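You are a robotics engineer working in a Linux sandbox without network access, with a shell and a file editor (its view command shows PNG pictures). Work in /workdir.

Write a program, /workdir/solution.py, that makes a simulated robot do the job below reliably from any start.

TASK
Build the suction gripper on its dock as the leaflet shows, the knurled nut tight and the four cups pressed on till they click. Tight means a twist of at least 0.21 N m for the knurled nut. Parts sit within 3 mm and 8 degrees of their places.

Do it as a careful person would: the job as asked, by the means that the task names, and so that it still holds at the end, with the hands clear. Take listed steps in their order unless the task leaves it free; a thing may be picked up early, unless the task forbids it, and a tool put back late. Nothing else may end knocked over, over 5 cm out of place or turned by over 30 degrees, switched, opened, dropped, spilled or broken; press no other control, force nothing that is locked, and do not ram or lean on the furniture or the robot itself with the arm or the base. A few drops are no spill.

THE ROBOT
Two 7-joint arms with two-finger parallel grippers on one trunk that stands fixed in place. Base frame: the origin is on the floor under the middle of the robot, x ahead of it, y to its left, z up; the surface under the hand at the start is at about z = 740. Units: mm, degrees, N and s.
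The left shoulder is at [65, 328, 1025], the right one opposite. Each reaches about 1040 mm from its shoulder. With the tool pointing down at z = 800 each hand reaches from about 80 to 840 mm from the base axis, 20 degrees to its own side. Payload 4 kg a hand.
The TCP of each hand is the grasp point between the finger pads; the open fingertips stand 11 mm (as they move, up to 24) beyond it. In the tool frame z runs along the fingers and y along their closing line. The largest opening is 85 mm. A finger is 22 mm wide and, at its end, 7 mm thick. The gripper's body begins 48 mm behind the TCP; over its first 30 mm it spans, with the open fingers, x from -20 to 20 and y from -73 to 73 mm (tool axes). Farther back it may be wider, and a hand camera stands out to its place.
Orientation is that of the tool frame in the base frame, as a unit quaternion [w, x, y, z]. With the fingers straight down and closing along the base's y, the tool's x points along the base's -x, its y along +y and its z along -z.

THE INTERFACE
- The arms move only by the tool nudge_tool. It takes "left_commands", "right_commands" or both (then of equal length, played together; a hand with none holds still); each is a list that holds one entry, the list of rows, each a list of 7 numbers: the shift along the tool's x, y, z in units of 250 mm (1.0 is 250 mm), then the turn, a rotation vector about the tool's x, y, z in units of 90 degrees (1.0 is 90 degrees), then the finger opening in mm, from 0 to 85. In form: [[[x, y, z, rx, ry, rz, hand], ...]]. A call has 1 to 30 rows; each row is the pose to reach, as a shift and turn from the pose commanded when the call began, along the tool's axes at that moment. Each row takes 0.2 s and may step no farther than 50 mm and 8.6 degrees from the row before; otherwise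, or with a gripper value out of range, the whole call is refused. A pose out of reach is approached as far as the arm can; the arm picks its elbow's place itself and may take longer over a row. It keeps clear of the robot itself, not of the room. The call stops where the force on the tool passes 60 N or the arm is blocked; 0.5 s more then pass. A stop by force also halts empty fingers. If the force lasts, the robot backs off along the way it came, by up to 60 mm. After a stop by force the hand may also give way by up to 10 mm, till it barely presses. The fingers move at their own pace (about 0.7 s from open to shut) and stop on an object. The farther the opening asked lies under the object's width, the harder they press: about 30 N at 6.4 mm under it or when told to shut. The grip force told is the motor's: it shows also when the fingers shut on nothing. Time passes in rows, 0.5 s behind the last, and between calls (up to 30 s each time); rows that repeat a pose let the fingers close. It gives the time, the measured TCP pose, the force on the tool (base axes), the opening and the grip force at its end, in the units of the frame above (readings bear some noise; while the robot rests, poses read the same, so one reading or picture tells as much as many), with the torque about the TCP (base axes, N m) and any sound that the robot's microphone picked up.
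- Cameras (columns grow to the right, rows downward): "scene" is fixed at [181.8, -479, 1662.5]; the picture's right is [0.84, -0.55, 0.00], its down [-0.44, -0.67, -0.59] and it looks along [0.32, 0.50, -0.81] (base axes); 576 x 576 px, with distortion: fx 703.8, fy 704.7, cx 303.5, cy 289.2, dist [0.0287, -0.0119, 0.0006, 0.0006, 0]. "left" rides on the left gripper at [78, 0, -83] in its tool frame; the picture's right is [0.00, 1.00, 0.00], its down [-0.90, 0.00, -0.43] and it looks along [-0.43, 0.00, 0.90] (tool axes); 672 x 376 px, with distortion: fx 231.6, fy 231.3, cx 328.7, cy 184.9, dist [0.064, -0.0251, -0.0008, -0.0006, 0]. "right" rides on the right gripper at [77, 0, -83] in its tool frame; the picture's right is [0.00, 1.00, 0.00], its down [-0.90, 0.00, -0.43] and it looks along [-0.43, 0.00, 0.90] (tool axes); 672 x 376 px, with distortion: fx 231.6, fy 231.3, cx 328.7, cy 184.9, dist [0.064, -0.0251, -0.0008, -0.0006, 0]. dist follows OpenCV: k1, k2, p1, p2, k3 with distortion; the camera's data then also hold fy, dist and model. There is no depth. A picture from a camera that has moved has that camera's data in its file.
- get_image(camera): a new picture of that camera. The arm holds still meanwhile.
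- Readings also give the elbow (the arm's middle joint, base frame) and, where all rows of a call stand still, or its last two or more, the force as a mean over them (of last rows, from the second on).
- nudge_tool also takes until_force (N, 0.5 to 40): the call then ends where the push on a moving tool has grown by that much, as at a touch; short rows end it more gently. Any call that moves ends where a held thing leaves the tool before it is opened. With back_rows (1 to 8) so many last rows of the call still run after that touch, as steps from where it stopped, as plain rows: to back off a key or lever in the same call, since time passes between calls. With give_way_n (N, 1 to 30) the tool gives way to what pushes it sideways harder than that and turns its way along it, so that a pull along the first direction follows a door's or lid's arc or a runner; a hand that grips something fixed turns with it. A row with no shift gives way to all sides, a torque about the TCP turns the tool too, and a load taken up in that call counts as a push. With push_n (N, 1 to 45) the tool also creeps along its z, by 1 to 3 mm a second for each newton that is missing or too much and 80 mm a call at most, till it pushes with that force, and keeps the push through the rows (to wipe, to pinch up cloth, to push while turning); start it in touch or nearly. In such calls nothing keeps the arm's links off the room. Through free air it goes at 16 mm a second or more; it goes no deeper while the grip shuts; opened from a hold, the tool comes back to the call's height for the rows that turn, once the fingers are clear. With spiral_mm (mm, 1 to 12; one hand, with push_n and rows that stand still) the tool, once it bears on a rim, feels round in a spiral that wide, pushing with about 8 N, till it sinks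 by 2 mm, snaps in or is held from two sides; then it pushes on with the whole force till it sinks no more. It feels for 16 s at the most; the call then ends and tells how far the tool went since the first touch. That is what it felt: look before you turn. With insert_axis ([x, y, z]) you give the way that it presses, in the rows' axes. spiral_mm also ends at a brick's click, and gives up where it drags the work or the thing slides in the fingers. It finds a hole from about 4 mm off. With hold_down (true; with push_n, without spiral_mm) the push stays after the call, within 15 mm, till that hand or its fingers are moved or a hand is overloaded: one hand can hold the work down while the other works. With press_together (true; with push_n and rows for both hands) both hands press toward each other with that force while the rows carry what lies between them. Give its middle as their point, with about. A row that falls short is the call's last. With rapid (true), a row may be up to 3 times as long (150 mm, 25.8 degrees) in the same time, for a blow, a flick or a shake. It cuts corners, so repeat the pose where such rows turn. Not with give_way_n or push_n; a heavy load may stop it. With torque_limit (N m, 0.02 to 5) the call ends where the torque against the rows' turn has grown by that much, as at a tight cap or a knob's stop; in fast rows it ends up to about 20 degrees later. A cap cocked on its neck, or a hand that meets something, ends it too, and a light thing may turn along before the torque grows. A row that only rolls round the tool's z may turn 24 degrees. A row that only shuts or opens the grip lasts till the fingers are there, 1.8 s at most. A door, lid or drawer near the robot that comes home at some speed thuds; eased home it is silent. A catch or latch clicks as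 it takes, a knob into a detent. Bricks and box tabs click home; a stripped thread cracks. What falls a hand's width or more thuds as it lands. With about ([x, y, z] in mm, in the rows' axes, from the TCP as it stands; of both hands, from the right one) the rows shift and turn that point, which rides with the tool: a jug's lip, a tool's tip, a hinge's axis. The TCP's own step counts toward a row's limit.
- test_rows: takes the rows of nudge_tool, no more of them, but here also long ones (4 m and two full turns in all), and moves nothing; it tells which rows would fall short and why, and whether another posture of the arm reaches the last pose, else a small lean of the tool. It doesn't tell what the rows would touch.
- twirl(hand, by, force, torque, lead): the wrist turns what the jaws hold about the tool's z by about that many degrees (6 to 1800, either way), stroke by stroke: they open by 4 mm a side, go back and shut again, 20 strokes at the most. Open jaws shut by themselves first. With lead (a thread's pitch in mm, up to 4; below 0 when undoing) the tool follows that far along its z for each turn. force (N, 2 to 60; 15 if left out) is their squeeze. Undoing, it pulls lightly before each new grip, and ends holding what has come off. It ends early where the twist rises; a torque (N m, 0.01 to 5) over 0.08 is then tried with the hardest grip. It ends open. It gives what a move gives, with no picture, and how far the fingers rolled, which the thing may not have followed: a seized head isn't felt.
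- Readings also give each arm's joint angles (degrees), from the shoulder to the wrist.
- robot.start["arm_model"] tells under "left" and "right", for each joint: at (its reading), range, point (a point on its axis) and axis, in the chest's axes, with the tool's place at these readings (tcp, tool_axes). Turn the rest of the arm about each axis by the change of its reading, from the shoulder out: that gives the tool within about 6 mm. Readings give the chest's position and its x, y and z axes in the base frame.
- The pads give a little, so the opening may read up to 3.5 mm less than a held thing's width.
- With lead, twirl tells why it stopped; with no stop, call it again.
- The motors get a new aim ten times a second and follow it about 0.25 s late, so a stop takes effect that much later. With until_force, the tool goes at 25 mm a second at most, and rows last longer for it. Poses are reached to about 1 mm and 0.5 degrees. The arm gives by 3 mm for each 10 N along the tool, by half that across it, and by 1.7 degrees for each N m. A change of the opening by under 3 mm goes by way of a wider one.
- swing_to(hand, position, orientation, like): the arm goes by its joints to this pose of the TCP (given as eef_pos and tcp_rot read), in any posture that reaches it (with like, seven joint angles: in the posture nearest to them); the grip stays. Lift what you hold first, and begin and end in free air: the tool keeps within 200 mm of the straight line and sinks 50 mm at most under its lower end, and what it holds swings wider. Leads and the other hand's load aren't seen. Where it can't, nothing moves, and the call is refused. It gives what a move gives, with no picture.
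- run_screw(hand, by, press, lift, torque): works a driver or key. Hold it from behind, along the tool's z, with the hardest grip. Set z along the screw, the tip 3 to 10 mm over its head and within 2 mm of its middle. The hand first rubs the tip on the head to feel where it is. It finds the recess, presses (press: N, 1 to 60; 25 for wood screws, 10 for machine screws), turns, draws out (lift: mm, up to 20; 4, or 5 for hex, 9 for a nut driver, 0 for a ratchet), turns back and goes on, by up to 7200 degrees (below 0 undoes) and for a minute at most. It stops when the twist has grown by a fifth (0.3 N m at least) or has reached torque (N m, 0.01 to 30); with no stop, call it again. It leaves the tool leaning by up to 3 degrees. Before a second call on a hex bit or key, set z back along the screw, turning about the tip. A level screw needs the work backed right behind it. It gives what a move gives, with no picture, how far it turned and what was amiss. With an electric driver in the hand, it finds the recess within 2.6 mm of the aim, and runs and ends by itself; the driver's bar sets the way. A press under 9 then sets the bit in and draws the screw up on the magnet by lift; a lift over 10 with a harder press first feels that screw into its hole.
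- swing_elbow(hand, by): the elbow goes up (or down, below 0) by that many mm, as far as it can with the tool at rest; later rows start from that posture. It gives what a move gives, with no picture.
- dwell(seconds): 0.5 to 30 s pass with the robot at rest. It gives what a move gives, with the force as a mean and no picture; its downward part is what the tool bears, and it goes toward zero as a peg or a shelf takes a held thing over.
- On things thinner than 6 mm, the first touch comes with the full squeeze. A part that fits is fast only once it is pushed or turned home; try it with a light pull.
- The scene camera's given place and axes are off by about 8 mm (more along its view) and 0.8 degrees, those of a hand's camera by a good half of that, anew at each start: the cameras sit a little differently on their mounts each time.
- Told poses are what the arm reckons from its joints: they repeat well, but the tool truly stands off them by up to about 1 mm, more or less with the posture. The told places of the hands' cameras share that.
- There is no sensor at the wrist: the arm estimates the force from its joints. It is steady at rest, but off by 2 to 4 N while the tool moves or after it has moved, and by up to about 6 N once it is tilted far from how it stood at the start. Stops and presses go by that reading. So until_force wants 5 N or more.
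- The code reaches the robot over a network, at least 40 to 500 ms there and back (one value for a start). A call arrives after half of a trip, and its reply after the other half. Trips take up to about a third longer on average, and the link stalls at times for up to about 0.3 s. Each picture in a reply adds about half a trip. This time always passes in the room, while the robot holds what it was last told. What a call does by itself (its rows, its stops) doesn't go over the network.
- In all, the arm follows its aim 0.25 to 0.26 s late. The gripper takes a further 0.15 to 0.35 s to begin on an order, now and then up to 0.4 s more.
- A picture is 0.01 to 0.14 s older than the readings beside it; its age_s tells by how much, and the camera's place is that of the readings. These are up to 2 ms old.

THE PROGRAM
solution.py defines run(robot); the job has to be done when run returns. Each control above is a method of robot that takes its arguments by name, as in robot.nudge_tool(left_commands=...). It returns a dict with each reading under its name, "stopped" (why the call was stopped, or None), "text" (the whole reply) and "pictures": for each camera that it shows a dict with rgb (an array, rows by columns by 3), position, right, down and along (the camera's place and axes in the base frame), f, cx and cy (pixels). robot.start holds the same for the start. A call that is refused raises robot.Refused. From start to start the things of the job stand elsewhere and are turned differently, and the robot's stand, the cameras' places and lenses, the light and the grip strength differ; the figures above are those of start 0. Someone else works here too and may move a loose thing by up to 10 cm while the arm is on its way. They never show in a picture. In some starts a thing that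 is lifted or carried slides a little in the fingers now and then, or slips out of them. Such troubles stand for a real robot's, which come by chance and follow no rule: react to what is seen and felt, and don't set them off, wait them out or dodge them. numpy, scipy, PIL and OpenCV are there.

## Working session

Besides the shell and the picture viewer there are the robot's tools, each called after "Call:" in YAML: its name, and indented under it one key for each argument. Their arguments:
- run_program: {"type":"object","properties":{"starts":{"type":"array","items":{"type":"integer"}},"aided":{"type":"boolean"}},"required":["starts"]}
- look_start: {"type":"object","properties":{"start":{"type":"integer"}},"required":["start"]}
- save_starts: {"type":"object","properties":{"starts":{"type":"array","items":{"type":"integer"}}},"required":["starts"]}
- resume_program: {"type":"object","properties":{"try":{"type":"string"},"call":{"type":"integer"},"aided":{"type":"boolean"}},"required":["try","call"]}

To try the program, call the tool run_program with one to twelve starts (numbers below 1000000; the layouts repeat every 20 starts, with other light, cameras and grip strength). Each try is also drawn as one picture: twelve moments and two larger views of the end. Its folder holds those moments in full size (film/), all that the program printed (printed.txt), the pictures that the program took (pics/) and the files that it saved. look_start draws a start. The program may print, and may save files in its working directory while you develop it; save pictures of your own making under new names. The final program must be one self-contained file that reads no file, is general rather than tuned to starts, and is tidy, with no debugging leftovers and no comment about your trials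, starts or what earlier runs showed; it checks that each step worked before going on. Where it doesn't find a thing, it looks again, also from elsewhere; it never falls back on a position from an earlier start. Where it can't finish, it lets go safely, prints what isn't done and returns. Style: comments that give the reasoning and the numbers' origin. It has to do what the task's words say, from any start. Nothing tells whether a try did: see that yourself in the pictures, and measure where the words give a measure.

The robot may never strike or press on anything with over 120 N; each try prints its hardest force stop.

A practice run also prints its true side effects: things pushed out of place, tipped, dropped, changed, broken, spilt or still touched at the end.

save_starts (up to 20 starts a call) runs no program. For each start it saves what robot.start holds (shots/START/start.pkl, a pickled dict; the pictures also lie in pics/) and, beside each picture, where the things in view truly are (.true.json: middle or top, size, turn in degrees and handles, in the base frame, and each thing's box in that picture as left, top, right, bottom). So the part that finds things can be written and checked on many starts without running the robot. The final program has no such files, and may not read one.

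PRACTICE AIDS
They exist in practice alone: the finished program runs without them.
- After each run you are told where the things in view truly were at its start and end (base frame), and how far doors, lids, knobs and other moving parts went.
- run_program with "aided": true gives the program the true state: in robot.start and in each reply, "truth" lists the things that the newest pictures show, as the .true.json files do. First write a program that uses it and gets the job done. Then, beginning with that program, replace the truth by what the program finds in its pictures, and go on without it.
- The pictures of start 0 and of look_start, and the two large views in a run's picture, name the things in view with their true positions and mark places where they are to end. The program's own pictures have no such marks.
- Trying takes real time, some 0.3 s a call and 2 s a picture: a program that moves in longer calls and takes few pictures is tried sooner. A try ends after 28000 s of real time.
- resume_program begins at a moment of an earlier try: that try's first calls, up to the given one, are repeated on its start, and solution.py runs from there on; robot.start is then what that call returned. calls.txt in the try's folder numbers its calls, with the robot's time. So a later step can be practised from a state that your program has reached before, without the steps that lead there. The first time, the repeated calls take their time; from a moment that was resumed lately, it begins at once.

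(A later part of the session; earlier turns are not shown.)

```bash
cd /workdir && wc -l src/*.py && cat src/60_job.py
```

```text
    25 src/00_head.py
   203 src/10_geometry.py
    30 src/15_hand.py
   220 src/20_view.py
    91 src/25_parts.py
   451 src/30_finding.py
   182 src/40_arm.py
   372 src/50_planning.py
   513 src/60_job.py
  2087 total
# ---------------------------------------------------------------- the job

SURVEY = [(380, 500), (680, 400), (680, 130), (380, 170)]  # each arm's camera over its half of the table
# How far over its seat a part is let go at the least. A push on a stem would tip the manifold, which lies loose
# till the nut is on, and it could fling the other stems off as it springs back. The nut's thread starts 10 mm up.
LET_GO = {"stem": 2, "nut": 9}
TOUCH = 8.0  # N; the force reading wanders by up to 4 N on the move
MOST_MOVES, MOST_HITCHES = 90, 8  # in all, for 17 parts that may each need shifting; and for one step
PITCH = 1.5  # of the rod's thread
# N m, asked for call by call; running the nut down takes three. The task wants 0.21, and the wrist's reading is
# rough. A weak grip of 20 N slips on the nut at 0.25 to 0.3, so less is asked for if more is not reached.
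NUT_TORQUES = [0.35] * 5 + [0.3] * 2 + [0.25] * 2 + [0.22] * 3


class Job:
    def __init__(self, robot):
        self.robot, self.room = robot, Room()
        self.arms = [Arm(robot, side) for side in ("left", "right")]
        self.planner = Planner(self.room, self.arms)
        self.pick, self.held = None, None  # the part in hand: how it was taken, and its pose in the hand
        self.plainness = 0.0  # the share of its edges that showed when it was gripped

    # ------------------------------------------------------------ getting about

    def body(self, arm, hand, gap):
        """Points of the hand at this pose, at its present opening and the coming one, and of its load."""
        if self.pick and self.pick.arm is arm:
            hold, load = self.pick.hold, (hand * self.held)(self.pick.part.solid.skin)
            return np.vstack([hand_points(hand, hold.opening, hold.width), load])
        return hand_points(hand, max(gap, arm.opening), min(gap, arm.opening))

    def route(self, arm, goals, gap, terrain):
        """The corners of a way through the goals, as low as leaves 15 mm under the hand and its load."""
        corners = [arm.pose] + goals
        poses = [pose for a, b in zip(corners, corners[1:]) for pose in [a] + arm.steps(a, b, 15)]
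        needs = [pose.p[2] + terrain.rise(self.body(arm, pose, gap), 9) + 12 for pose in poses]
        height = max([need for need, pose in zip(needs, poses) if need > pose.p[2]], default=0)
        raised = [Pose(at_height(pose.p, max(pose.p[2], height)), pose.R) for pose in corners]
        corners = [arm.pose] + raised + goals[-1:]
        return [b for a, b in zip(corners, corners[1:]) if norm(b.p - a.p) + norm(turn_between(a.R, b.R)) > 0.01]

    def way(self, arm, goal, gap):
        """Where the straight route leaves the arm's reach, the hand comes upright before the shoulder and turns."""
        if apart(arm.pose.p, goal.p) < 6 and norm(turn_between(arm.pose.R, goal.R)) < 4:
            return [goal]
        terrain = Terrain(self.room.things)
        upright = [Pose((470, arm.sign * 250, CRUISE), pointing(yaw_and_lean(pose)[0])) for pose in (arm.pose, goal)]
        for goals in ([goal], [upright[0], goal], [upright[1], goal], upright + [goal]):
            corners = self.route(arm, goals, gap, terrain)
            if all(arm.reaches(pose, 2) for a, b in zip([arm.pose] + corners, corners) for pose in arm.steps(a, b, 30)):
                break
        return corners

    def go(self, arm, goal, gap=None):
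        """Takes the hand to the goal over all that is in the way, with the other hand parked."""
        for other in self.arms:
            if other is not arm and goal is not arm.park and apart(other.pose.p, other.park.p) > 20:
                self.go(other, other.park)
        gap = arm.gap if gap is None else gap
        stopped = arm.move(*self.way(arm, goal, gap), rest=2, gap=gap)
        if stopped == FELL_SHORT or arm.twisted:
            arm.untwist()
            stopped = arm.move(*self.way(arm, goal, gap), rest=2, gap=gap)
        if stopped == FELL_SHORT:
            arm.barred.append(goal)
        if stopped:
            raise Hitch(f"the {arm.side} arm stopped on its way: {stopped}")
        if goal.p[2] > TABLE + 80:
            arm.raise_elbow()

    def clear_pose(self, arm, hand, gap):
        """The pose, raised if need be till the hand is well clear of everything."""
        return hand.shifted(max(Terrain(self.room.things).rise(self.body(arm, hand, gap), 9) + 12, 0) * Z)

    # ------------------------------------------------------------ taking stock

    def survey(self):
        """Looks the table over, finds how each camera truly sits, and finds the things."""
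        room, views = self.room, {}
        for arm in self.arms:
            arm.swing(arm.park)
        for arm in self.arms:
            views[arm] = arm.sweep([overhead((x, arm.sign * y), 380) for x, y in SURVEY])
            arm.swing(arm.park)
            arm.tint, arm.camera = table_tint(views[arm]), camera_from_pads(views[arm], arm.camera)
            for view in views[arm]:
                view.adjust(arm.camera, arm.tint)
        everything = sum(views.values(), [])
        room.map_table(everything)
        for kinds, least_area in FIXTURES:
            room.discover_missing(everything, [(kinds, least_area)])
            if kinds[0] == "dock":
                self.search(kinds[:1], groups=FIXTURES[2:])
            if kinds[0] != "leaflet" and room.one(kinds[0]):
                arm, view = self.view_of(room.one(kinds[0]).middle, 380)
                views[arm].append(view)
                everything.append(view)
                room.confirm(everything, kinds, least_area)
        if not room.one("dock"):
            raise Trouble("the dock is nowhere to be seen")
        for arm in self.arms:
            arm.camera = camera_from_things(views[arm], arm.camera, room)
            for view in views[arm]:
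                view.adjust(arm.camera, arm.tint)
        for thing in room.things:
            room.replace(thing, best_of([room.refine(everything, thing, room.others(thing))]) or thing)
        room.discover_missing(everything)
        for part in room.loose():
            if part.merit < 0.9 and part in room.things:
                self.look_over(part.middle, part)
        self.search(ZONES)

    def view_of(self, point, height):
        """The arm that gets there best, and its picture of a place from this height."""
        options = []
        for arm, yaw, (lean, back) in itertools.product(
                self.arms, (0, -30, 30, -60, 60), ((25.4, 0.25), (25.4, 0.05), (25.4, 0.5), (25.4, 0.7), (0, -0.2))):
            # The camera stands back by a share of its height, so that the fingers hide nothing near the place.
            hand = overhead(at_height(point, 0) - back * height * towards(yaw), height, yaw, lean)
            if arm.reaches(hand):
                options.append((apart(arm.pose.p, hand.p) / 600 + abs(yaw) / 100 + abs(back - 0.25) * 3
                                + max(12 - arm.joints(hand)[1], 0) / 8, arm, hand))
        if not options:
            raise Hitch("a place to be looked at is out of reach")
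        _, arm, hand = min(options, key=lambda option: option[0])
        self.go(arm, self.clear_pose(arm, hand, 85), 85)
        return arm, arm.look()

    def look_over(self, point, part=None):
        self.room.update(self.view_of(point, 300)[1], part)

    def search(self, kinds, first=(), groups=None):
        """Looks from place after place till all things of these kinds are accounted for."""
        places = [(x, y * way) for x, way in ((540, 1), (330, -1), (750, 1)) for y in range(-480, 721, 240)]
        for point in [*first, *places]:
            if not any(self.room.missing(kind) for kind in kinds):
                break
            with contextlib.suppress(Hitch):
                if groups:
                    self.room.discover_missing([self.view_of(point, 380)[1]], groups)
                else:
                    self.look_over(point)

    # ------------------------------------------------------------ taking a part and putting it down

    def sight(self, pick):
        """Looks at a part from over the place where it is to be gripped."""
        arm, hand = pick.arm, pick.hand.shifted(pick.way_out)
        wide = Terrain(self.room.things).rise(hand_points(hand, 85, pick.hold.opening), 9) < -10
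        self.go(arm, hand, 85 if wide else pick.hold.opening)
        missing = self.room.missing(pick.part.kind)
        self.room.update(arm.look(), pick.part)
        if self.room.missing(pick.part.kind) > missing:
            self.look_over(pick.part.middle)

    def take(self, pick):
        """Brings the fingers round the part and grips it."""
        arm, hold = pick.arm, pick.hold
        self.go(arm, pick.hand.shifted(pick.way_out), hold.opening)
        if abs(arm.opening - hold.opening) > 2:
            arm.grip(hold.opening)
        width = 0 if arm.move(pick.hand, pace=5, rest=1, until_force=TOUCH + 2) else arm.grip(0)
        if pick.rough and 7 < width < hold.opening - 2:
            self.pick, self.held = pick._replace(hold=hold._replace(width=width)), hold.part
            self.room.replace(pick.part, None)
            arm.move(pick.hand.shifted(pick.way_out), pace=5, rest=1, until_force=2 * TOUCH)
            return
        if abs(width - hold.width) < 3.5:
            view = arm.look()
            # The pads bring the part to the middle between them; otherwise it is where it stood.
            self.pick, self.held = pick, hold.part.shifted((view.hand.inverse() * pick.hand).p * [1, 0, 1])
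            if self.see_in_hand(view, lifted=False) < 4:
                self.room.replace(pick.part, None)
                return
        # The next try is made from another side, after a look from above.
        self.let_go(arm, hold.opening, pick.way_out)
        arm.barred.append(pick.hand)
        self.planner.surprises.append(pick.part.middle)
        self.look_over(pick.part.middle, pick.part)
        raise Hitch(f"the {pick.part.kind} is not in the fingers as planned")

    def let_go(self, arm, opening, way_out=HOVER * Z):
        """Opens the fingers and draws the hand back."""
        self.pick = self.held = None
        if arm.gap != opening:
            arm.grip(opening)
        arm.move(arm.pose.shifted(way_out), pace=25, rest=2)

    def check_held(self, plan):
        """If the part is no longer between the fingers, it is looked for, first on the seats it may have hit."""
        pick, arm, dock = self.pick, self.pick.arm, self.room.one("dock")
        if (arm.grip(0) if arm.reply["stopped"] else arm.opening) > pick.hold.width - 8:
            return
        self.pick, self.held, fell_at, kind = None, None, arm.pose.p, pick.part.kind
        arm.heard.discard("snap")
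        if plan.step and apart(fell_at, dock.middle) < 130:
            if plan.step.port is None:
                self.go(arm, self.clear_pose(arm, plan.put.shifted(HOVER * Z), pick.hold.opening), pick.hold.opening)
            view = arm.look() if plan.step.port is None else self.view_of(dock.middle, 320)[1]
            for step in self.undone():
                if step.kind == kind and self.room.missing(kind):
                    height = self.room.height_over_seat(view, step)
                    if height is not None:
                        self.settle(step, height, fastened=False)
        self.search((kind,), [fell_at])
        raise Hitch(f"the {kind} slipped out of the fingers")

    def carry(self, plan, goal):
        """Takes the part in hand to the goal and returns a picture of it there."""
        arm = self.pick.arm
        far = apart(arm.pose.p, goal.p)
        try:
            # It stays low for most of the way, so that it does not fall far if it slips.
            if far > 230 and goal.p[2] > arm.pose.p[2] + 90:
                near = arm.between(arm.pose, goal)(1 - 160 / far)
                near = self.clear_pose(arm, Pose(at_height(near.p, arm.pose.p[2] + 45), near.R), 0)
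                if arm.reaches(near):
                    self.go(arm, near)
            self.go(arm, goal)
        finally:
            self.check_held(plan)
        return arm.look()

    def see_in_hand(self, view, lifted=True):
        """Finds how the part sits in the fingers.

        Returns how far its ends are from where the plan has them, or infinity if it can't be made out.
        """
        hold, solid, before = self.pick.hold, self.pick.part.solid, self.held
        down = -view.hand.R[2]
        across = np.cross(Y, down)

        def held(x):
            return (Pose(hold.contact + x[0] * across + x[1] * Y + x[2] * down, turn_by((0, x[3], x[4])))
                    * before.shifted(-hold.contact))

        targets = [(view, solid, lambda x: view.hand * held(x), view.cover([]))]
        spread = np.array([0.7, 0.4, 0.5, 1.2, 1e-3 if self.pick.part.kind in ROUND else 1])

        def fit_from(acrosses, downs, tips, spread):
            starts = grid(acrosses, [0], downs, tips, [0])
            start = likeliest(targets, starts, np.mean(tips) * np.eye(5)[3])
            return fit_edges(targets, spread, (3, 2, 2, 1.5, 1), start=start)

        # One picture tells across from down but poorly, so only what can have happened is tried, the simplest
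        # first. On the table the part may stand off to a side. In the air it may sink, or tip if it is knocked.
        x, support = fit_edges(targets, spread)
        if lifted:
            rivals = [(fit_from([0], np.arange(-3, 14, 0.5), [0], spread * [0.4, 1, 2, 0.3, 1]), 0.04)]
            rivals += [(fit_from([0], np.arange(-6, 14), tip + np.arange(-15, 16, 3), 1.5 * spread), 0.15)
                       for tip in ([0] if max(support, rivals[0][0][1]) > 0.8 * self.plainness else range(-90, 91, 30))]
        else:
            rivals = [(fit_from(np.arange(-15, 15.1, 0.75), [0], [0], 1.5 * spread), 0.15)]
        x, support = max([((x, support), 0), *rivals], key=lambda entry: entry[0][1] - entry[1])[0]
        if not lifted:
            self.plainness = support
        if support < 0.45 * self.plainness:
            return np.inf
        self.held = held(x)
        ends = np.array([0 * Z, solid.height * Z])
        return float(np.linalg.norm(self.held(ends) - hold.part(ends), axis=1).max())

    def accept_hold(self):
        """Plans on with the part as it sits in the fingers now."""
        self.pick = self.pick._replace(hold=self.pick.hold._replace(part=self.held))

    def set_down(self, plan=None):
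        """Puts the part in hand on the table, where the plan has it or else on the nearest free spot."""
        arm, kind, solid = self.pick.arm, self.pick.part.kind, self.pick.part.solid
        for _ in range(3):
            if not plan:
                self.accept_hold()
                plan = self.planner.putting_away(self.pick)
            if not plan:
                raise Trouble(f"there is no place to set the {kind} down")
            put = plan.put
            view = self.carry(plan, put.shifted(35 * Z))
            if self.pick.rough or not 4 < self.see_in_hand(view) < np.inf:
                break
            plan = None
        hand = hand_points(put, self.pick.hold.opening, self.pick.hold.width)
        rise = max(TABLE + 0.3 - Thing(kind, put * self.held).foot, Terrain(self.room.things).rise(hand, 2) - 1)
        arm.move(put.shifted(rise * Z), pace=4, rest=1, until_force=TOUCH)
        there = Thing(kind, arm.measured() * self.held)
        tilt = min(LOOKS[kind].tilts, key=lambda tilt: abs(tilt - there.pose.tilt))
        there = self.room.replace(None, Thing(kind, resting(solid, there.middle, tipped(there.yaw, tilt), TABLE)))
        self.let_go(arm, self.pick.hold.opening)
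        self.room.update(arm.look(), there)
        self.search((kind,), [there.middle])

    # ------------------------------------------------------------ putting a part on the dock

    def aim(self, plan):
        """Brings the part over its seat and sees both in one picture.

        Returns the plan, made anew if the part has slid, and the hand's pose that has the part on its seat.
        """
        step = plan.step
        for _ in range(4):
            view = self.carry(plan, plan.put.shifted((TABLE + step.entry + 12 - (plan.put * self.held).p[2]) * Z))
            slid = self.see_in_hand(view)
            if slid < 3.5:
                seat = self.room.refit_gripper(view, step, [Thing(step.kind, view.hand * self.held)])
                seat, R = seat or self.room.seat(step), view.hand.R
                if step.kind not in ROUND:
                    R = turn(Z, wrap(seat.yaw - (view.hand * self.held).yaw, 90)) @ R
                return plan, Pose(seat.p - R @ self.held.p, R)
            self.accept_hold()
            lean = upright_lean(self.held)
            plan = slid < np.inf and abs(lean) < (3 if step.kind == "nut" else 35) and self.planner.seating(
                self.pick._replace(hand=view.hand), lean, step, Terrain(self.room.things))
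            if not plan:
                break
        raise Hitch(f"the {step.kind} has slid in the fingers")

    def lower(self, plan, seated, feel):
        """Lowers the part as far as it is to be held, feeling round for its hole if asked to.

        Returns whether it got there. A cup that stays on the barb's ridge, 7 mm up, is pressed home later.
        """
        arm, step = self.pick.arm, plan.step
        short = max((plan.put * self.pick.hold.part).p[2] - TABLE - step.seat, LET_GO.get(step.kind, 0))
        beyond = 3 if step.kind == "cup" else 0

        def down_to(leeway):
            off = arm.measured().p - seated.p - short * Z
            return norm(off[:2]) < 5 and -8 < off[2] < leeway

        arm.heard.discard("snap")
        arm.move(seated.shifted((step.entry - step.seat + 4) * Z), pace=5, rest=1)
        for force in (TOUCH, TOUCH + 6):
            arm.move(seated.shifted((short - beyond) * Z), pace=2.5, until_force=force)
            self.check_held(plan)
            if "snap" in arm.heard if step.kind == "cup" else down_to(3):
                return True
        leeway = {"nut": 4, "cup": 8.5}.get(step.kind, 3)
        if feel and not down_to(leeway):
            arm.move(rest=2, push_n=12, spiral_mm=4, insert_axis=(-arm.pose.R[2]).tolist())
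            self.check_held(plan)
        return down_to(leeway)

    def tighten(self, seated):
        """Runs the nut down and tightens it. Returns whether the wrist has felt the torque, and then once more."""
        arm, height, felt = self.pick.arm, LET_GO["nut"], 0
        for torque in NUT_TORQUES:
            arm.call(self.robot.twirl, hand=arm.side, by=1080 if height else 360, force=15, torque=torque, lead=PITCH)
            arm.pose, arm.gap = arm.measured(), arm.opening
            felt += "rose to the torque" in arm.reply["text"]
            if felt == 2:
                return True
            # The hand creeps up or down from stroke to stroke, so it is set back to the nut's height.
            height = max(height - PITCH * arm.reply["fingers rolled"] / 360, 0)
            arm.move(Pose(at_height(arm.pose.p, seated.p[2] + height), arm.pose.R), pace=2.5, rest=1)
        return False

    def press_cup(self, step):
        """Presses on the cup's top with the fingertips nearly shut. Returns whether it is down."""
        top = self.room.seat(step)(SHAPES["cup"].height * Z)
        poses = [Pose(top - fingertips(8) * R[:, 2], R)
                 for R in (pointing(yaw, lean) for lean in (0, 12) for yaw in range(-60, 61, 30))]
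        arm, down = min(itertools.product(self.arms, poses),
                        key=lambda way: Planner.effort(*way) + yaw_and_lean(way[1])[1] / 12)
        self.go(arm, down.shifted(25 * Z), 8)
        arm.heard.discard("snap")
        arm.move(down.shifted(-6 * Z), pace=2.5, until_force=20)
        pressed = "snap" in arm.heard or arm.measured().p[2] < down.p[2] + 2
        self.let_go(arm, 8)
        return pressed

    def settle(self, step, height, fastened):
        """Deals with a part that is seen at this height over its seat. One that is lodged counts as loose again.

        fastened tells whether a cup has clicked or the nut has been tightened.
        """
        if step.kind == "cup":
            if not fastened and not self.press_cup(step):
                raise Trouble("a cup does not click")
        elif step.kind == "nut" and fastened and height > 6:
            raise Trouble("the nut got tight before it was down")
        elif height > 6 or step.kind == "nut" and not fastened:
            self.room.things.append(Thing(step.kind, self.room.seat(step).shifted(height * Z)))
            return
        self.room.mount(step)

    def inspect(self, arm, step):
        """Looks whether the part that has just been let go is home."""
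        fastened = step.kind == "nut" or step.kind == "cup" and "snap" in arm.heard
        height = self.room.height_over_seat(arm.look(), step)
        if height is None and not fastened:
            self.search((step.kind,), [self.room.seat(step).p])
        # A part that went on as it should and is nowhere else to be found is there after all.
        if self.room.missing(step.kind):
            self.settle(step, height or 0.0, fastened)

    def check_gripper(self):
        """Looks at the ports from above. A part that has left its port is to be put on again."""
        room = self.room
        _, view = self.view_of(room.one("dock").middle, 320)
        for arm in self.arms:
            arm.heard.discard("thud")
        room.update(view)
        for step in reversed(STEPS):
            if room.exposed(step) and room.height_over_seat(view, step) is None:
                room.replace(room.mounted.pop(step), None)
                room.discover_missing([view])
                self.search((step.kind,))
                if room.missing(step.kind):
                    room.mount(step)

    def insert(self, plan):
        """Puts the part in hand on the dock, lets go, and makes sure that it is home."""
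        arm, step, opening = self.pick.arm, plan.step, self.pick.hold.opening
        for attempt in range(3):
            plan, seated = self.aim(plan)
            if self.lower(plan, seated, feel=attempt > 0):
                break
        else:
            raise Hitch(f"the {step.kind} does not go on")
        if step.kind == "nut" and not self.tighten(seated):
            raise Trouble("the nut does not get tight")
        self.let_go(arm, opening)
        self.inspect(arm, step)
        if step not in self.room.mounted:
            raise Hitch(f"the {step.kind} is not on its seat")

    # ------------------------------------------------------------ step by step

    def next_plan(self, step):
        """The next move towards the step, planned from a close look at the part that is to be taken."""
        plan = None
        for looks in range(6):
            if not any(part.kind == step.kind for part in self.room.loose()):
                self.search((step.kind,))
            plan = plan or self.planner.next_move(step)
            if not plan:
                for arm in self.arms:
                    arm.barred.clear()
                for part in self.room.loose():
                    if part.kind == step.kind and part in self.room.things:
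                        self.look_over(part.middle, part)
                self.search(ZONES)
                raise Hitch(f"no {step.kind} is to be seen where a hand can get at it")
            pick = plan.pick
            self.sight(pick)
            plan = self.planner.revised(plan)
            # A look from where the hand will grip is the surest, so a changed plan gets another.
            if plan and (looks >= 2 or plan.pick.arm is pick.arm and apart(plan.pick.hand.p, pick.arm.pose.p) < 30
                         and norm(turn_between(plan.pick.hand.R, pick.hand.R)) < 50):
                return plan
        raise Hitch(f"the pictures of the {pick.part.kind} do not agree")

    def do(self, step):
        """Makes one move towards the step: takes a part and puts it on the dock or on a better spot."""
        plan = self.next_plan(step)
        self.take(plan.pick)
        (self.insert if plan.step else self.set_down)(plan)

    def undone(self):
        return [step for step in STEPS if step not in self.room.mounted]

    def build(self):
        """Works through the leaflet, always at the first step that is not done."""
        hitches, in_doubt = Counter(), False
        for _ in range(MOST_MOVES):
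            step = (self.undone() or STEPS[-1:])[0]
            try:
                if self.pick:
                    self.set_down()
                elif in_doubt or any("thud" in arm.heard for arm in self.arms):
                    self.check_gripper()
                    in_doubt = False
                elif self.undone():
                    self.do(step)
                    # What is in the ports is checked once all four are filled, before the next parts cover it.
                    in_doubt = step.port is not None and all(later.kind != step.kind for later in self.undone())
                else:
                    return
            except (Hitch, self.robot.Refused) as hitch:
                hitches[step] += 1
                if hitches[step] > MOST_HITCHES:
                    raise Trouble(str(hitch)) from hitch
                print(f"Trying again: {hitch}.")
                in_doubt = True
        raise Trouble("the parts do not stay where they are put")

    def finish(self):
        """Sets down what is still in hand, right below if there is no better place, and parks the hands."""
        failures = (Hitch, Trouble, self.robot.Refused)
        with contextlib.suppress(*failures):
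            if self.pick:
                self.set_down()
        with contextlib.suppress(*failures):
            if self.pick:
                arm = self.pick.arm
                arm.move(Pose(at_height(arm.pose.p, TABLE), arm.pose.R), pace=5, until_force=TOUCH)
                self.let_go(arm, self.pick.hold.opening)
        for arm in self.arms:
            with contextlib.suppress(*failures):
                self.go(arm, arm.park, 85)


def run(robot):
    job = Job(robot)
    try:
        job.survey()
        job.build()
    except (Hitch, Trouble, robot.Refused) as trouble:
        print(f"Stopped: {trouble}.")
    finally:
        job.finish()
    left = Counter(step.kind for step in job.undone())
    print("Not done: " + ", ".join(f"{count} x {kind}" for kind, count in left.items()) if left else
          "The gripper is built.")
```

```bash
cd /workdir && cat src/30_finding.py
```

```text
# ---------------------------------------------------------------- finding things

# What is looked for together, in this order, and the least patch (mm2) that is worth explaining: a third or
# so of the smallest outline. Large things come first, since they stand behind or under the small ones.
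FIXTURES = [(("board",), 15000), (("leaflet",), 9000), (("dock", "manifold"), 3000)]
PARTS = [(("manifold",), 3000), (("retainer",), 500), (("ring",), 400), (("cup",), 350), (("filter",), 80),
         (("sleeve", "nut", "stem"), 150)]


def postures(kind):
    """The (yaw, tilt) that are tried for a kind of thing."""
    for tilt in LOOKS[kind].tilts:
        if kind in ROUND:
            yaws = [0] if tilt % 180 == 0 else range(0, 180 if kind in EITHER_WAY_UP else 360, 15)
        else:
            yaws = {"board": range(0, 360, 6), "leaflet": range(-45, 46, 3)}.get(kind, range(0, 90, 9))
        yield from ((yaw, tilt) for yaw in yaws)


def stencil(view, thing):
    """A window round the thing's outline: its corner, the pixels of its colour, and a band outside."""
    uv = np.clip(view.project(thing.points), -150, view.size + 150)
    corner = np.floor(uv.min(0)).astype(int) - 6
    size = np.ceil(uv.max(0)).astype(int) + 7 - corner
    heights = view.paint(thing.hulls, corner, size)
    inside = heights > 0
    band = grown(inside, 5) & ~grown(inside, 2)
    if 5 < thing.foot - TABLE < 30:
        # On the board or the dock's plate, all of a part stands out.
        return corner, inside, band
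    if thing.kind in SHINY and not thing.lies:
        # Steep walls of bright metal mirror the table, so only the faces on top are grey.
        tops = [hull[hull[:, 2] > hull[:, 2].max() - 0.5] for hull in thing.hulls]
        inside &= view.paint(tops, corner, size) == heights
    elif thing.kind == "stem":
        # Of a lying stem, it is a strip along the upper side.
        inside = view.paint([thing.pose(hull * [0.6, 0.6, 1]) for hull in thing.solid.hulls], corner, size) > 0
    return corner, inside, band


def best_views(views, thing, most=3):
    """The nearest views that have the thing's middle in sight."""
    def sees(view):
        uv = view.project(thing.middle if thing.kind != "leaflet" else thing.pose.p)
        return view.holds(uv, 3) and view.camera.local(thing.middle)[2] > 30 and \
            not view.hidden[int(uv[1]), int(uv[0])]
    return sorted(filter(sees, views), key=lambda view: norm(view.eye - thing.middle))[:most]


class Room:
    """What is known of the table and of the things on it."""

    CELL, CORNER, CELLS = 5.0, np.array([100.0, -1000.0]), (220, 400)

    def __init__(self):
        self.things, self.inland = [], None
        self.mounted, self.twist = {}, 0.0

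    def one(self, kind):
        return next((thing for thing in self.things if thing.kind == kind), None)

    def others(self, *things):
        return [thing for thing in self.things if thing not in things]

    def replace(self, old, new):
        self.things = self.others(old) + ([new] if new else [])
        return new

    def loose(self):
        return [thing for thing in self.others(*self.mounted.values()) if thing.kind in ZONES]

    def seat(self, step):
        return seat_of(step, self.one("dock").pose, self.twist)

    def mount(self, step):
        self.mounted[step] = self.replace(self.mounted.get(step), Thing(step.kind, self.seat(step)))

    def exposed(self, step):
        """Whether the step's part is in or on a port, with nothing over it yet."""
        return step in self.mounted and step.port is not None and not any(
            done.seat > step.seat and done.port in (None, step.port) for done in self.mounted)

    def map_table(self, views):
        """The table is the hull of the largest green patch; each cell holds its distance from the edge."""
        cells = np.moveaxis(np.indices(self.CELLS), 0, -1) * self.CELL + self.CORNER
        points = np.dstack([cells, np.full(self.CELLS, TABLE)])
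        green, seen = np.zeros((2, *self.CELLS))
        for view in views:
            uv = view.project(points)
            sees = view.holds(uv) & (sample(np.float32(view.hidden), uv) == 0)
            green, seen = green + sees * sample(view.colours["green"], uv), seen + sees
        # Averaged over 45 mm, the floor's grain drops out, and the edge comes to lie about 1 cm inside.
        labels, _ = ndimage.label(ndimage.uniform_filter(green / np.maximum(seen, 1), 9) > 0.75)
        table = np.zeros(self.CELLS, np.uint8)
        largest = np.uint8(labels == 1 + np.argmax(np.bincount(labels.ravel())[1:]))
        cv2.fillConvexPoly(table, cv2.convexHull(cv2.findNonZero(largest)), 1)
        self.inland = ndimage.distance_transform_edt(table) * self.CELL

    def fence_off_leaflet(self):
        """Takes the ground under the leaflet and its stand, 260 mm deep, out of the table."""
        leaflet = self.one("leaflet")
        cells = np.moveaxis(np.indices(self.CELLS), 0, -1) * self.CELL + self.CORNER - leaflet.pose.p[:2]
        x, y = np.moveaxis(cells @ turn(Z, leaflet.yaw)[:2, :2], -1, 0)
        self.inland = np.minimum(self.inland, np.hypot(np.maximum(np.abs(x - 130) - 130, 0),
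                                                       np.maximum(np.abs(y) - 215, 0)))

    def from_edge(self, points):
        cells = (np.asarray(points)[..., :2] - self.CORNER) / self.CELL
        row, column = np.moveaxis(np.clip(np.round(cells), 0, np.subtract(self.CELLS, 1)).astype(int), -1, 0)
        return self.inland[row, column]

    def platforms(self, points):
        """The heights over the table that a part can rest at, each with how far the points lie outside its edge."""
        board, dock, found = self.one("board"), self.one("dock"), {}
        if board:
            found[14] = (np.abs(board.pose.local(points)[:, :2]) - (135.5, 88)).max(1)
        if dock:
            xy = dock.pose.local(points)[:, :2]
            found[10], found[22] = np.abs(xy).max(1) - 55, np.linalg.norm(xy, axis=1) - 38
            if self.deck():
                found[self.deck()] = np.linalg.norm(xy, axis=1) - 67
        return found

    def deck(self):
        """The height of the gripper's top face, on which a part that slips may lodge; 0 before the manifold is on."""
        return max([0] + [top for kind, top in (("manifold", 120), ("retainer", 133))
                          if any(step.kind == kind for step in self.mounted)])

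    def misfit(self, part):
        """By how many mm a part would stick in a platform, or have its middle beside the one that it rests on."""
        level, heights = round(part.foot - TABLE), part.skin[:, 2] - TABLE
        sunk = [-outside[heights < top].min() for top, outside in self.platforms(part.skin).items() if level < top < 30]
        return max([0, *self.platforms(part.middle[None]).get(level, ()), *sunk])

    def evidence(self, view, colour, others):
        """How much each pixel has the colour, and whether it tells: known things of that colour do not.

        On the board and on the dock's plate, what stands out from them is taken for grey.
        """
        amount = view.colours[colour]
        tells = ~grown(view.cover([thing for thing in others if thing.colour == colour]) > 0, 1)
        if colour == "grey":
            tells &= cv2.resize(np.uint8(self.from_edge(view.ground) > 0), tuple(view.size.tolist())) > 0
            for fixture in (thing for thing in others if thing.kind in ("board", "dock")):
                face, marks = view.face(fixture)
                if face.any():
                    face = face & ~grown(view.cover([thing for thing in others if thing is not fixture]) > 0, 3)
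                    marks = cv2.morphologyEx(marks * face, cv2.MORPH_CLOSE, disc(5)) * view.colours["plain"]
                    amount, tells = np.where(face, marks, amount), tells | face
        return amount, tells

    def outline(self, views, thing, others):
        """How well the thing's colour fills its outline and ends there: 1 at best, None if it is hidden."""
        scores, weights = [], []
        for view in views:
            corner, inside, band = stencil(view, thing)
            colour, tells = self.evidence(view, thing.colour, others)
            tells = tells & (view.cover(others) <= max(thing.middle[2] - TABLE, 15))
            colour, tells = window(colour, corner, inside.shape[::-1]), window(tells, corner, inside.shape[::-1]) > 0
            if (inside & tells).sum() > (0.02 if thing.kind == "leaflet" else 0.35) * inside.sum():
                scores.append(colour[inside & tells].mean() - colour[band & tells].sum() / band.sum())
                weights.append((inside & tells).mean() / norm(view.eye - thing.middle) ** 2)
        return float(np.average(scores, weights=weights)) if scores else None

    def refine(self, views, thing, others, reaches=(4, 2.5, 1.5, 1), search=0):
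        """Fits a thing that rests on something to the pictures. Its merit stays 0 unless they bear it out."""
        views, solid = best_views(views, thing), thing.solid
        turns = thing.lies or thing.kind not in ROUND
        rocks = thing.lies and thing.kind == "stem"

        def place(x):
            R = tipped(thing.yaw + x[2], thing.pose.tilt + x[3])
            return resting(solid, thing.middle[:2] + x[:2], R, thing.foot)

        targets = [(view, solid, place, view.cover(others)) for view in views]
        start = likeliest(targets, grid(*[np.arange(-search, search + 1, 2.0)] * 2, [0], [0])) if search else None
        x, edges = fit_edges(targets, [5, 5, 8 if turns else 1e-3, 4 if rocks else 1e-3], reaches, start=start)
        thing = Thing(thing.kind, place(x))
        thing.filled = self.outline(views, thing, others)
        # A true thing fills 0.5 to 0.95 of its outline and shows 0.3 to 0.8 of its edges.
        if thing.filled is not None and thing.filled > 0.4 and edges > 0.15:
            # One picture tells near and low from far and high but poorly; where a part can rest decides that.
            thing.merit = max(thing.filled + edges - (thing.kind in ROUND) * max(self.misfit(thing) - 2, 0) / 10, 0.1)
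        return thing

    def slide(self, view, gain, band_gain, kind, R, uv, level, reach):
        """Slides a thing's outline from the pixel uv to where it takes in most of its colour."""
        solid = SHAPES[kind]
        height = resting(solid, np.zeros(2), R, level)(solid.middle)[2]
        anchor = (R @ solid.middle) * (kind == "leaflet")
        for _ in range(1 if np.max(reach) < 25 else 2):
            at = view.on_level(uv, level if kind == "leaflet" else height) + anchor
            corner, inside, band = stencil(view, Thing(kind, resting(solid, at, R, level)))
            size = np.array(inside.shape[::-1]) + 2 * reach
            gains = sum(cv2.matchTemplate(window(image, corner - reach, size), np.float32(mask), cv2.TM_CCORR)
                        for image, mask in ((gain, inside), (band_gain, band)))
            _, best, _, shift = cv2.minMaxLoc(gains)
            uv, reach = uv + shift - reach, np.array([12, 12])
        at = view.on_level(uv, level if kind == "leaflet" else height) + anchor
        return best, Thing(kind, resting(solid, at, R, level))

    def explain(self, views, view, patch, kinds, others, floor=0):
        """The thing that best accounts for a patch of colour in one of the views, or None.

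        With a floor of 0 it rests on the table or on a low platform; otherwise at that height on the gripper.
        """
        colour, tells = self.evidence(view, LOOKS[kinds[0]].colour, others)
        tells = tells & (view.cover(others) <= floor + 25)
        gain, band_gain = (np.where(patch, 2, 1) * colour - 1) * tells, -colour * tells
        pixels = np.argwhere(patch)[:, ::-1]
        uv, reach = (pixels.min(0) + pixels.max(0)) / 2, np.ptp(pixels, axis=0) // 2 + 3
        levels = [top for top, outside in self.platforms(view.on_level(pixels, TABLE + 20)).items()
                  if floor < top < 30 and outside.min() < 5]
        tried = []
        for kind in kinds:
            for (yaw, tilt), level in itertools.product(postures(kind), [floor] + levels * (kind in ROUND)):
                score, thing = self.slide(view, gain, band_gain, kind, tipped(yaw, tilt), uv, TABLE + level, reach)
                if level == 0 or self.platforms(thing.middle[None])[level][0] < 7:
                    tried.append((score, (kind, tilt, level), thing))
        if not tried:
            return None
        tried.sort(key=lambda entry: -entry[0])
        matches, counts = [], Counter()
        for score, posture, thing in tried:
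            counts[posture] += 1
            if score > max(0.5 * tried[0][0], 0) and counts[posture] <= 2 and len(matches) < 8:
                matches.append(self.refine(views, thing, others))
        # What lies on the table below the gripper can pass for a part on top of it, but poorly.
        return best_of(thing for thing in matches if (thing.merit > 0.8 or not floor)
                       and (thing.kind == "leaflet" or self.from_edge(thing.middle) > 8))

    def patches(self, view, colour, least_area, floor):
        """The patches of a colour that no known thing accounts for, with their angle off the plumb line."""
        amount, tells = self.evidence(view, colour, self.things)
        tells &= view.cover(self.things) <= floor + 25
        count, labels, stats, middles = cv2.connectedComponentsWithStats(np.uint8((amount > 0.5) & tells))
        for i in range(1, count):
            point = view.on_level(middles[i], TABLE + floor + 15)
            slant = np.degrees(np.arctan2(apart(point, view.eye), view.eye[2] - point[2]))
            least_pixels = least_area / view.pixel_size(point) ** 2
            if stats[i, 4] > least_pixels and slant < 58 and (
                    self.platforms(point[None])[floor][0] < 15 if floor else self.from_edge(point) > 0):
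                patch = labels == i
                cut = (grown(patch, 3) & view.hidden).any() or not view.holds(np.argwhere(patch)[:, ::-1], 1).all()
                yield slant + 30 * cut, view, patch, least_pixels

    def discover(self, views, kinds, least_area, floor=0):
        """Adds the things of these kinds (all of one colour) that the views show and that are not known yet."""
        colour = LOOKS[kinds[0]].colour
        patches = [patch for view in views for patch in self.patches(view, colour, least_area, floor)]
        for _, view, patch, least_pixels in sorted(patches, key=lambda entry: entry[0]):
            # Things that touch make one patch; what is left of it is explained in turn.
            for _ in range(4):
                patch = patch & self.evidence(view, colour, self.things)[1]
                if patch.sum() < least_pixels or not cv2.erode(np.uint8(patch), np.ones((3, 3), np.uint8)).any():
                    break
                thing = self.explain(views, view, patch, kinds, self.things, floor)
                if not thing:
                    break
                self.things.append(thing)
        for kind in kinds:
            while self.missing(kind) < 0:
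                self.replace(min((thing for thing in self.others(*self.mounted.values()) if thing.kind == kind),
                                 key=lambda thing: thing.merit), None)

    def missing(self, kind):
        return LOOKS[kind].count - sum(thing.kind == kind for thing in self.things)

    def discover_missing(self, views, groups=PARTS):
        for (kinds, least_area), floor in itertools.product(groups, sorted({self.deck(), 0}, reverse=True)):
            if any(self.missing(kind) for kind in kinds):
                self.discover(views, kinds, least_area, floor)
                if kinds == ("leaflet",) and self.one("leaflet"):
                    self.fence_off_leaflet()

    def confirm(self, views, kinds, least_area):
        """Finds a large thing afresh in the last view, which has it whole, and keeps what fits all views best."""
        old = self.one(kinds[0])
        self.replace(old, None)
        self.discover(views[-1:], kinds, least_area)
        new = self.one(kinds[0])
        fits = [self.refine(views, thing, self.others(new), search=search)
                for thing in (old, new) if thing for search in (0, 24)]
        self.replace(new, best_of(fits) or old)

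    def update(self, view, part=None):
        """Brings the loose parts up to date with a close picture; the one it was taken of is judged afresh."""
        unseen = []
        for thing in sorted(self.loose(), key=lambda thing: thing is part):
            others = self.others(thing)
            if apart(thing.middle, view.eye) > 1.1 * (view.eye[2] - TABLE) + 60 or not best_views([view], thing):
                continue
            fitted = self.refine([view], thing, others, (6, 4, 2.5, 1.5, 1))
            if thing is part and fitted.filled is not None:
                floor = self.deck() if thing.foot > TABLE + 30 else 0
                amount, tells = self.evidence(view, thing.colour, others)
                patch = (amount > 0.5) & tells & grown(view.paint(thing.hulls), 12) & (view.cover(others) <= floor + 25)
                fresh = self.explain([view], view, patch, (thing.kind,), others, floor) if patch.sum() > 20 else None
                self.replace(thing, best_of([fitted, fresh]))
            elif fitted.merit > max(0.85, thing.merit - 0.15):
                self.replace(thing, fitted)
            elif fitted.filled is not None and fitted.filled < 0.15:
                self.replace(thing, None)
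                unseen.append(thing)
        self.discover_missing([view])
        # A side glance can miss a part, so it is kept in mind as an obstacle unless it has turned up elsewhere.
        for thing in unseen:
            if thing is not part and self.missing(thing.kind) > (part is not None and part.kind == thing.kind):
                self.things.append(thing)

    def refit_gripper(self, view, step, in_front):
        """Fits the dock with all that is on it to a close picture. Returns the step's seat as seen there."""
        dock, spot = self.one("dock"), self.seat(step._replace(seat=step.entry)).p

        def dock_at(x):
            # It may also seem to lean a little about the spot that matters, if the camera is a little off.
            return Pose(spot + x[:3], turn_by((x[5], x[6], x[3]))) * dock.pose.shifted(-spot)

        def target(thing, place):
            return view, thing.solid, place, view.cover(self.others(thing) + in_front)

        targets = {None: target(dock, dock_at)}
        for done, thing in self.mounted.items():
            targets[done] = target(thing, lambda x, done=done: seat_of(done, dock_at(x), self.twist + x[4]))
        start = np.zeros(7)
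        if len(self.mounted) < 3:
            start = likeliest(targets.values(), grid(*[np.arange(-6, 6.1, 1.0)] * 2, *[[0]] * 5))
        elif step.kind in ("filter", "stem", "retainer"):
            # The manifold can turn by up to 6 degrees on the dock's square.
            shifts, twists = np.arange(-2, 3), np.arange(-6, 7)
            start = likeliest(targets.values(), grid(shifts, shifts, [0], [0], twists, [0], [0]))
        x, support = fit_edges(targets.values(), [1.5, 1.5, 0.7, 0.5, 2, 0.2, 0.2], (3, 2, 1.5, 1, 1), start=start)
        if support < 0.2:
            return None
        self.twist += x[4]
        self.replace(dock, Thing("dock", Pose(dock.pose.p + [x[0], x[1], 0], turn(Z, dock.yaw + x[3]))))
        for done in self.mounted:
            self.mount(done)
        seat = seat_of(step, dock_at(x), self.twist)
        # The manifold and the stems have play of their own, up to 0.8 mm.
        host = STEPS[2] if step.kind in ("filter", "stem") else STEPS[7 + step.port] if step.kind == "cup" else None
        if host:
            _, solid, _, cover = targets[host]
            pose = seat_of(host, dock_at(x), self.twist)
            off, _ = fit_edges([(view, solid, lambda x: pose.shifted([x[0], x[1], 0]), cover)], [0.4, 0.4], (2, 1.5, 1))
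            seat = seat.shifted([off[0], off[1], 0])
        return seat

    def height_over_seat(self, view, step):
        """How far over its seat a close picture shows the step's part, upright; None if it doesn't."""
        seat = self.refit_gripper(view, step, [Thing(step.kind, self.seat(step))] * (step.kind != "filter"))
        seat = seat or self.seat(step)
        if step.kind in ("filter", "stem"):
            # A filter that is home lies 10 mm deep: bronze fills about a third of the port's mouth and there is
            # none round it. A stem that is home hides it.
            rim = seat.shifted((step.entry - step.seat) * Z)
            mouth, near = (view.paint([rim(hull) for hull in Lathe([(0, radius), (height, radius)]).hulls()]) > 0
                           for radius, height in ((10.6, 0.1), (18, 16)))
            bronze, tells = self.evidence(view, "bronze", self.loose())
            inside, outside = (bronze[where].sum() / max(mouth.sum(), 1)
                               for where in (mouth, near & tells & ~grown(mouth, 1)))
            if step.kind == "filter" or inside > 0.1:
                return 0.0 if step.kind == "filter" and inside > 0.1 and outside < 0.1 else None
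        targets = [(view, SHAPES[step.kind], seat.shifted, view.cover(self.others(self.mounted.get(step))))]
        start = likeliest(targets, grid([-1, 0, 1], [-1, 0, 1], np.arange(-2, 68 if step.port is None else 14, 2)))
        off, support = fit_edges(targets, [0.7, 0.7, 1], start=start)
        filled = self.outline([view], Thing(step.kind, seat.shifted(off)), self.others(self.mounted.get(step)))
        if step.kind == "cup" and filled is not None and filled < 0.3:
            return None
        return float(off[2]) if support > 0.25 else None


def best_of(things):
    return max((thing for thing in things if thing and thing.merit), key=lambda thing: thing.merit, default=None)


# ---------------------------------------------------------------- where the hand's camera truly sits


class Pads:
    """The edges of the open finger pads that their camera sees against a brighter ground."""

    middle, span = np.zeros(3), 100.0

    def __init__(self, gap):
        lines = []
        for y in (gap / 2, -gap / 2):
            out = np.sign(y) * Y
            lines += [segment_points((-5, y, 11), (5, y, 11), 0.5), segment_points((-11, y, -25), (-11, y, 4), 1),
                      segment_points((11, y, -26.1) + 2.5 * out, (11, y, -26.1) + 6 * out, 0.4),
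                      segment_points((9.5, y, 10.1) + 0.7 * out, (9.5, y, 10.1) + 5 * out, 0.4)]
        self.edges = tuple(map(np.vstack, zip(*lines)))
        self.inner = self.edges[0][np.abs(self.edges[0][:, 1]) == gap / 2]

    def visible_edges(self, eye, step):
        return self.edges


def pad_picture(views):
    """The brightest of the views' pixels: only the hand stays dark in it."""
    view = copy.copy(views[0])
    view.smooth = np.max([other.smooth for other in views], 0)
    return view


def pad_target(view):
    return view, Pads(view.gap), lambda x: view.hand, np.zeros_like(view.hidden, np.uint8)


def camera_from_pads(views, camera):
    """The camera's place in the hand, from where the pads stand in its pictures."""
    view = pad_picture(views)
    inner = Pads(view.gap).inner
    # The told place is off by about 5 mm; the search goes to over three times that.
    steps = np.arange(-17, 17.1, 1.0)
    shifts = np.stack(np.meshgrid(steps, steps, steps), -1).reshape(-1, 1, 3)
    inner, bright = inner[::4], np.log(view.smooth.mean(2) + 4)
    inward = -np.sign(inner[:, 1:2]) * Y
    rises = np.concatenate([
        np.clip(sample(bright, view.pixels(camera.local(inner + inward - some)))
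                - sample(bright, view.pixels(camera.local(inner - inward - some))), -0.5, 0.5).sum(1)
        for some in np.array_split(shifts, 4)])
    camera = camera.shifted(shifts[np.argmax(rises), 0])
    x, _ = fit_edges([pad_target(view)], [3, 3, 3], (4, 3, 2, 1.5, 1), lambda x: camera.shifted(x))
    return camera.shifted(x)


def camera_from_things(views, camera, room):
    """Refines the camera's pose in the hand till the pads and the large things fit in all its views at once."""
    things = [thing for thing in map(room.one, ("board", "dock")) if thing]
    targets = [pad_target(pad_picture(views))]
    for i, thing in enumerate(things):
        def place(x, k=7 + 3 * i, pose=thing.pose):
            return Pose(pose.p + [x[k], x[k + 1], x[6]], turn(Z, x[k + 2]) @ pose.R)

        targets += [(view, thing.solid, place, view.cover(room.others(thing))) for view in best_views(views, thing, 4)]

    def mount(x):
        return camera * Pose(x[:3], turn_by(x[3:6]))

    # The camera's shift and turn, the table's height, and each thing's place and turn.
    spread = [2, 2, 2, 0.6, 0.6, 0.6, 1.5] + [5, 5, 2] * len(things)
    return mount(fit_edges(targets, spread, (4, 3, 2, 1.5, 1, 1), mount)[0])


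def table_tint(views):
    """Most of what lies before the robot is bare table, and that is the greenest of it."""
    found = np.vstack([tints(view.rgb)[1::4, 1::4][(np.abs(view.ground[..., 0] - 575) < 175)
                                                   & (np.abs(view.ground[..., 1]) < 400) & ~view.hidden[1::4, 1::4]]
                       for view in views])
    return np.median(found[found[:, 1] > np.percentile(found[:, 1], 30)], 0)
```

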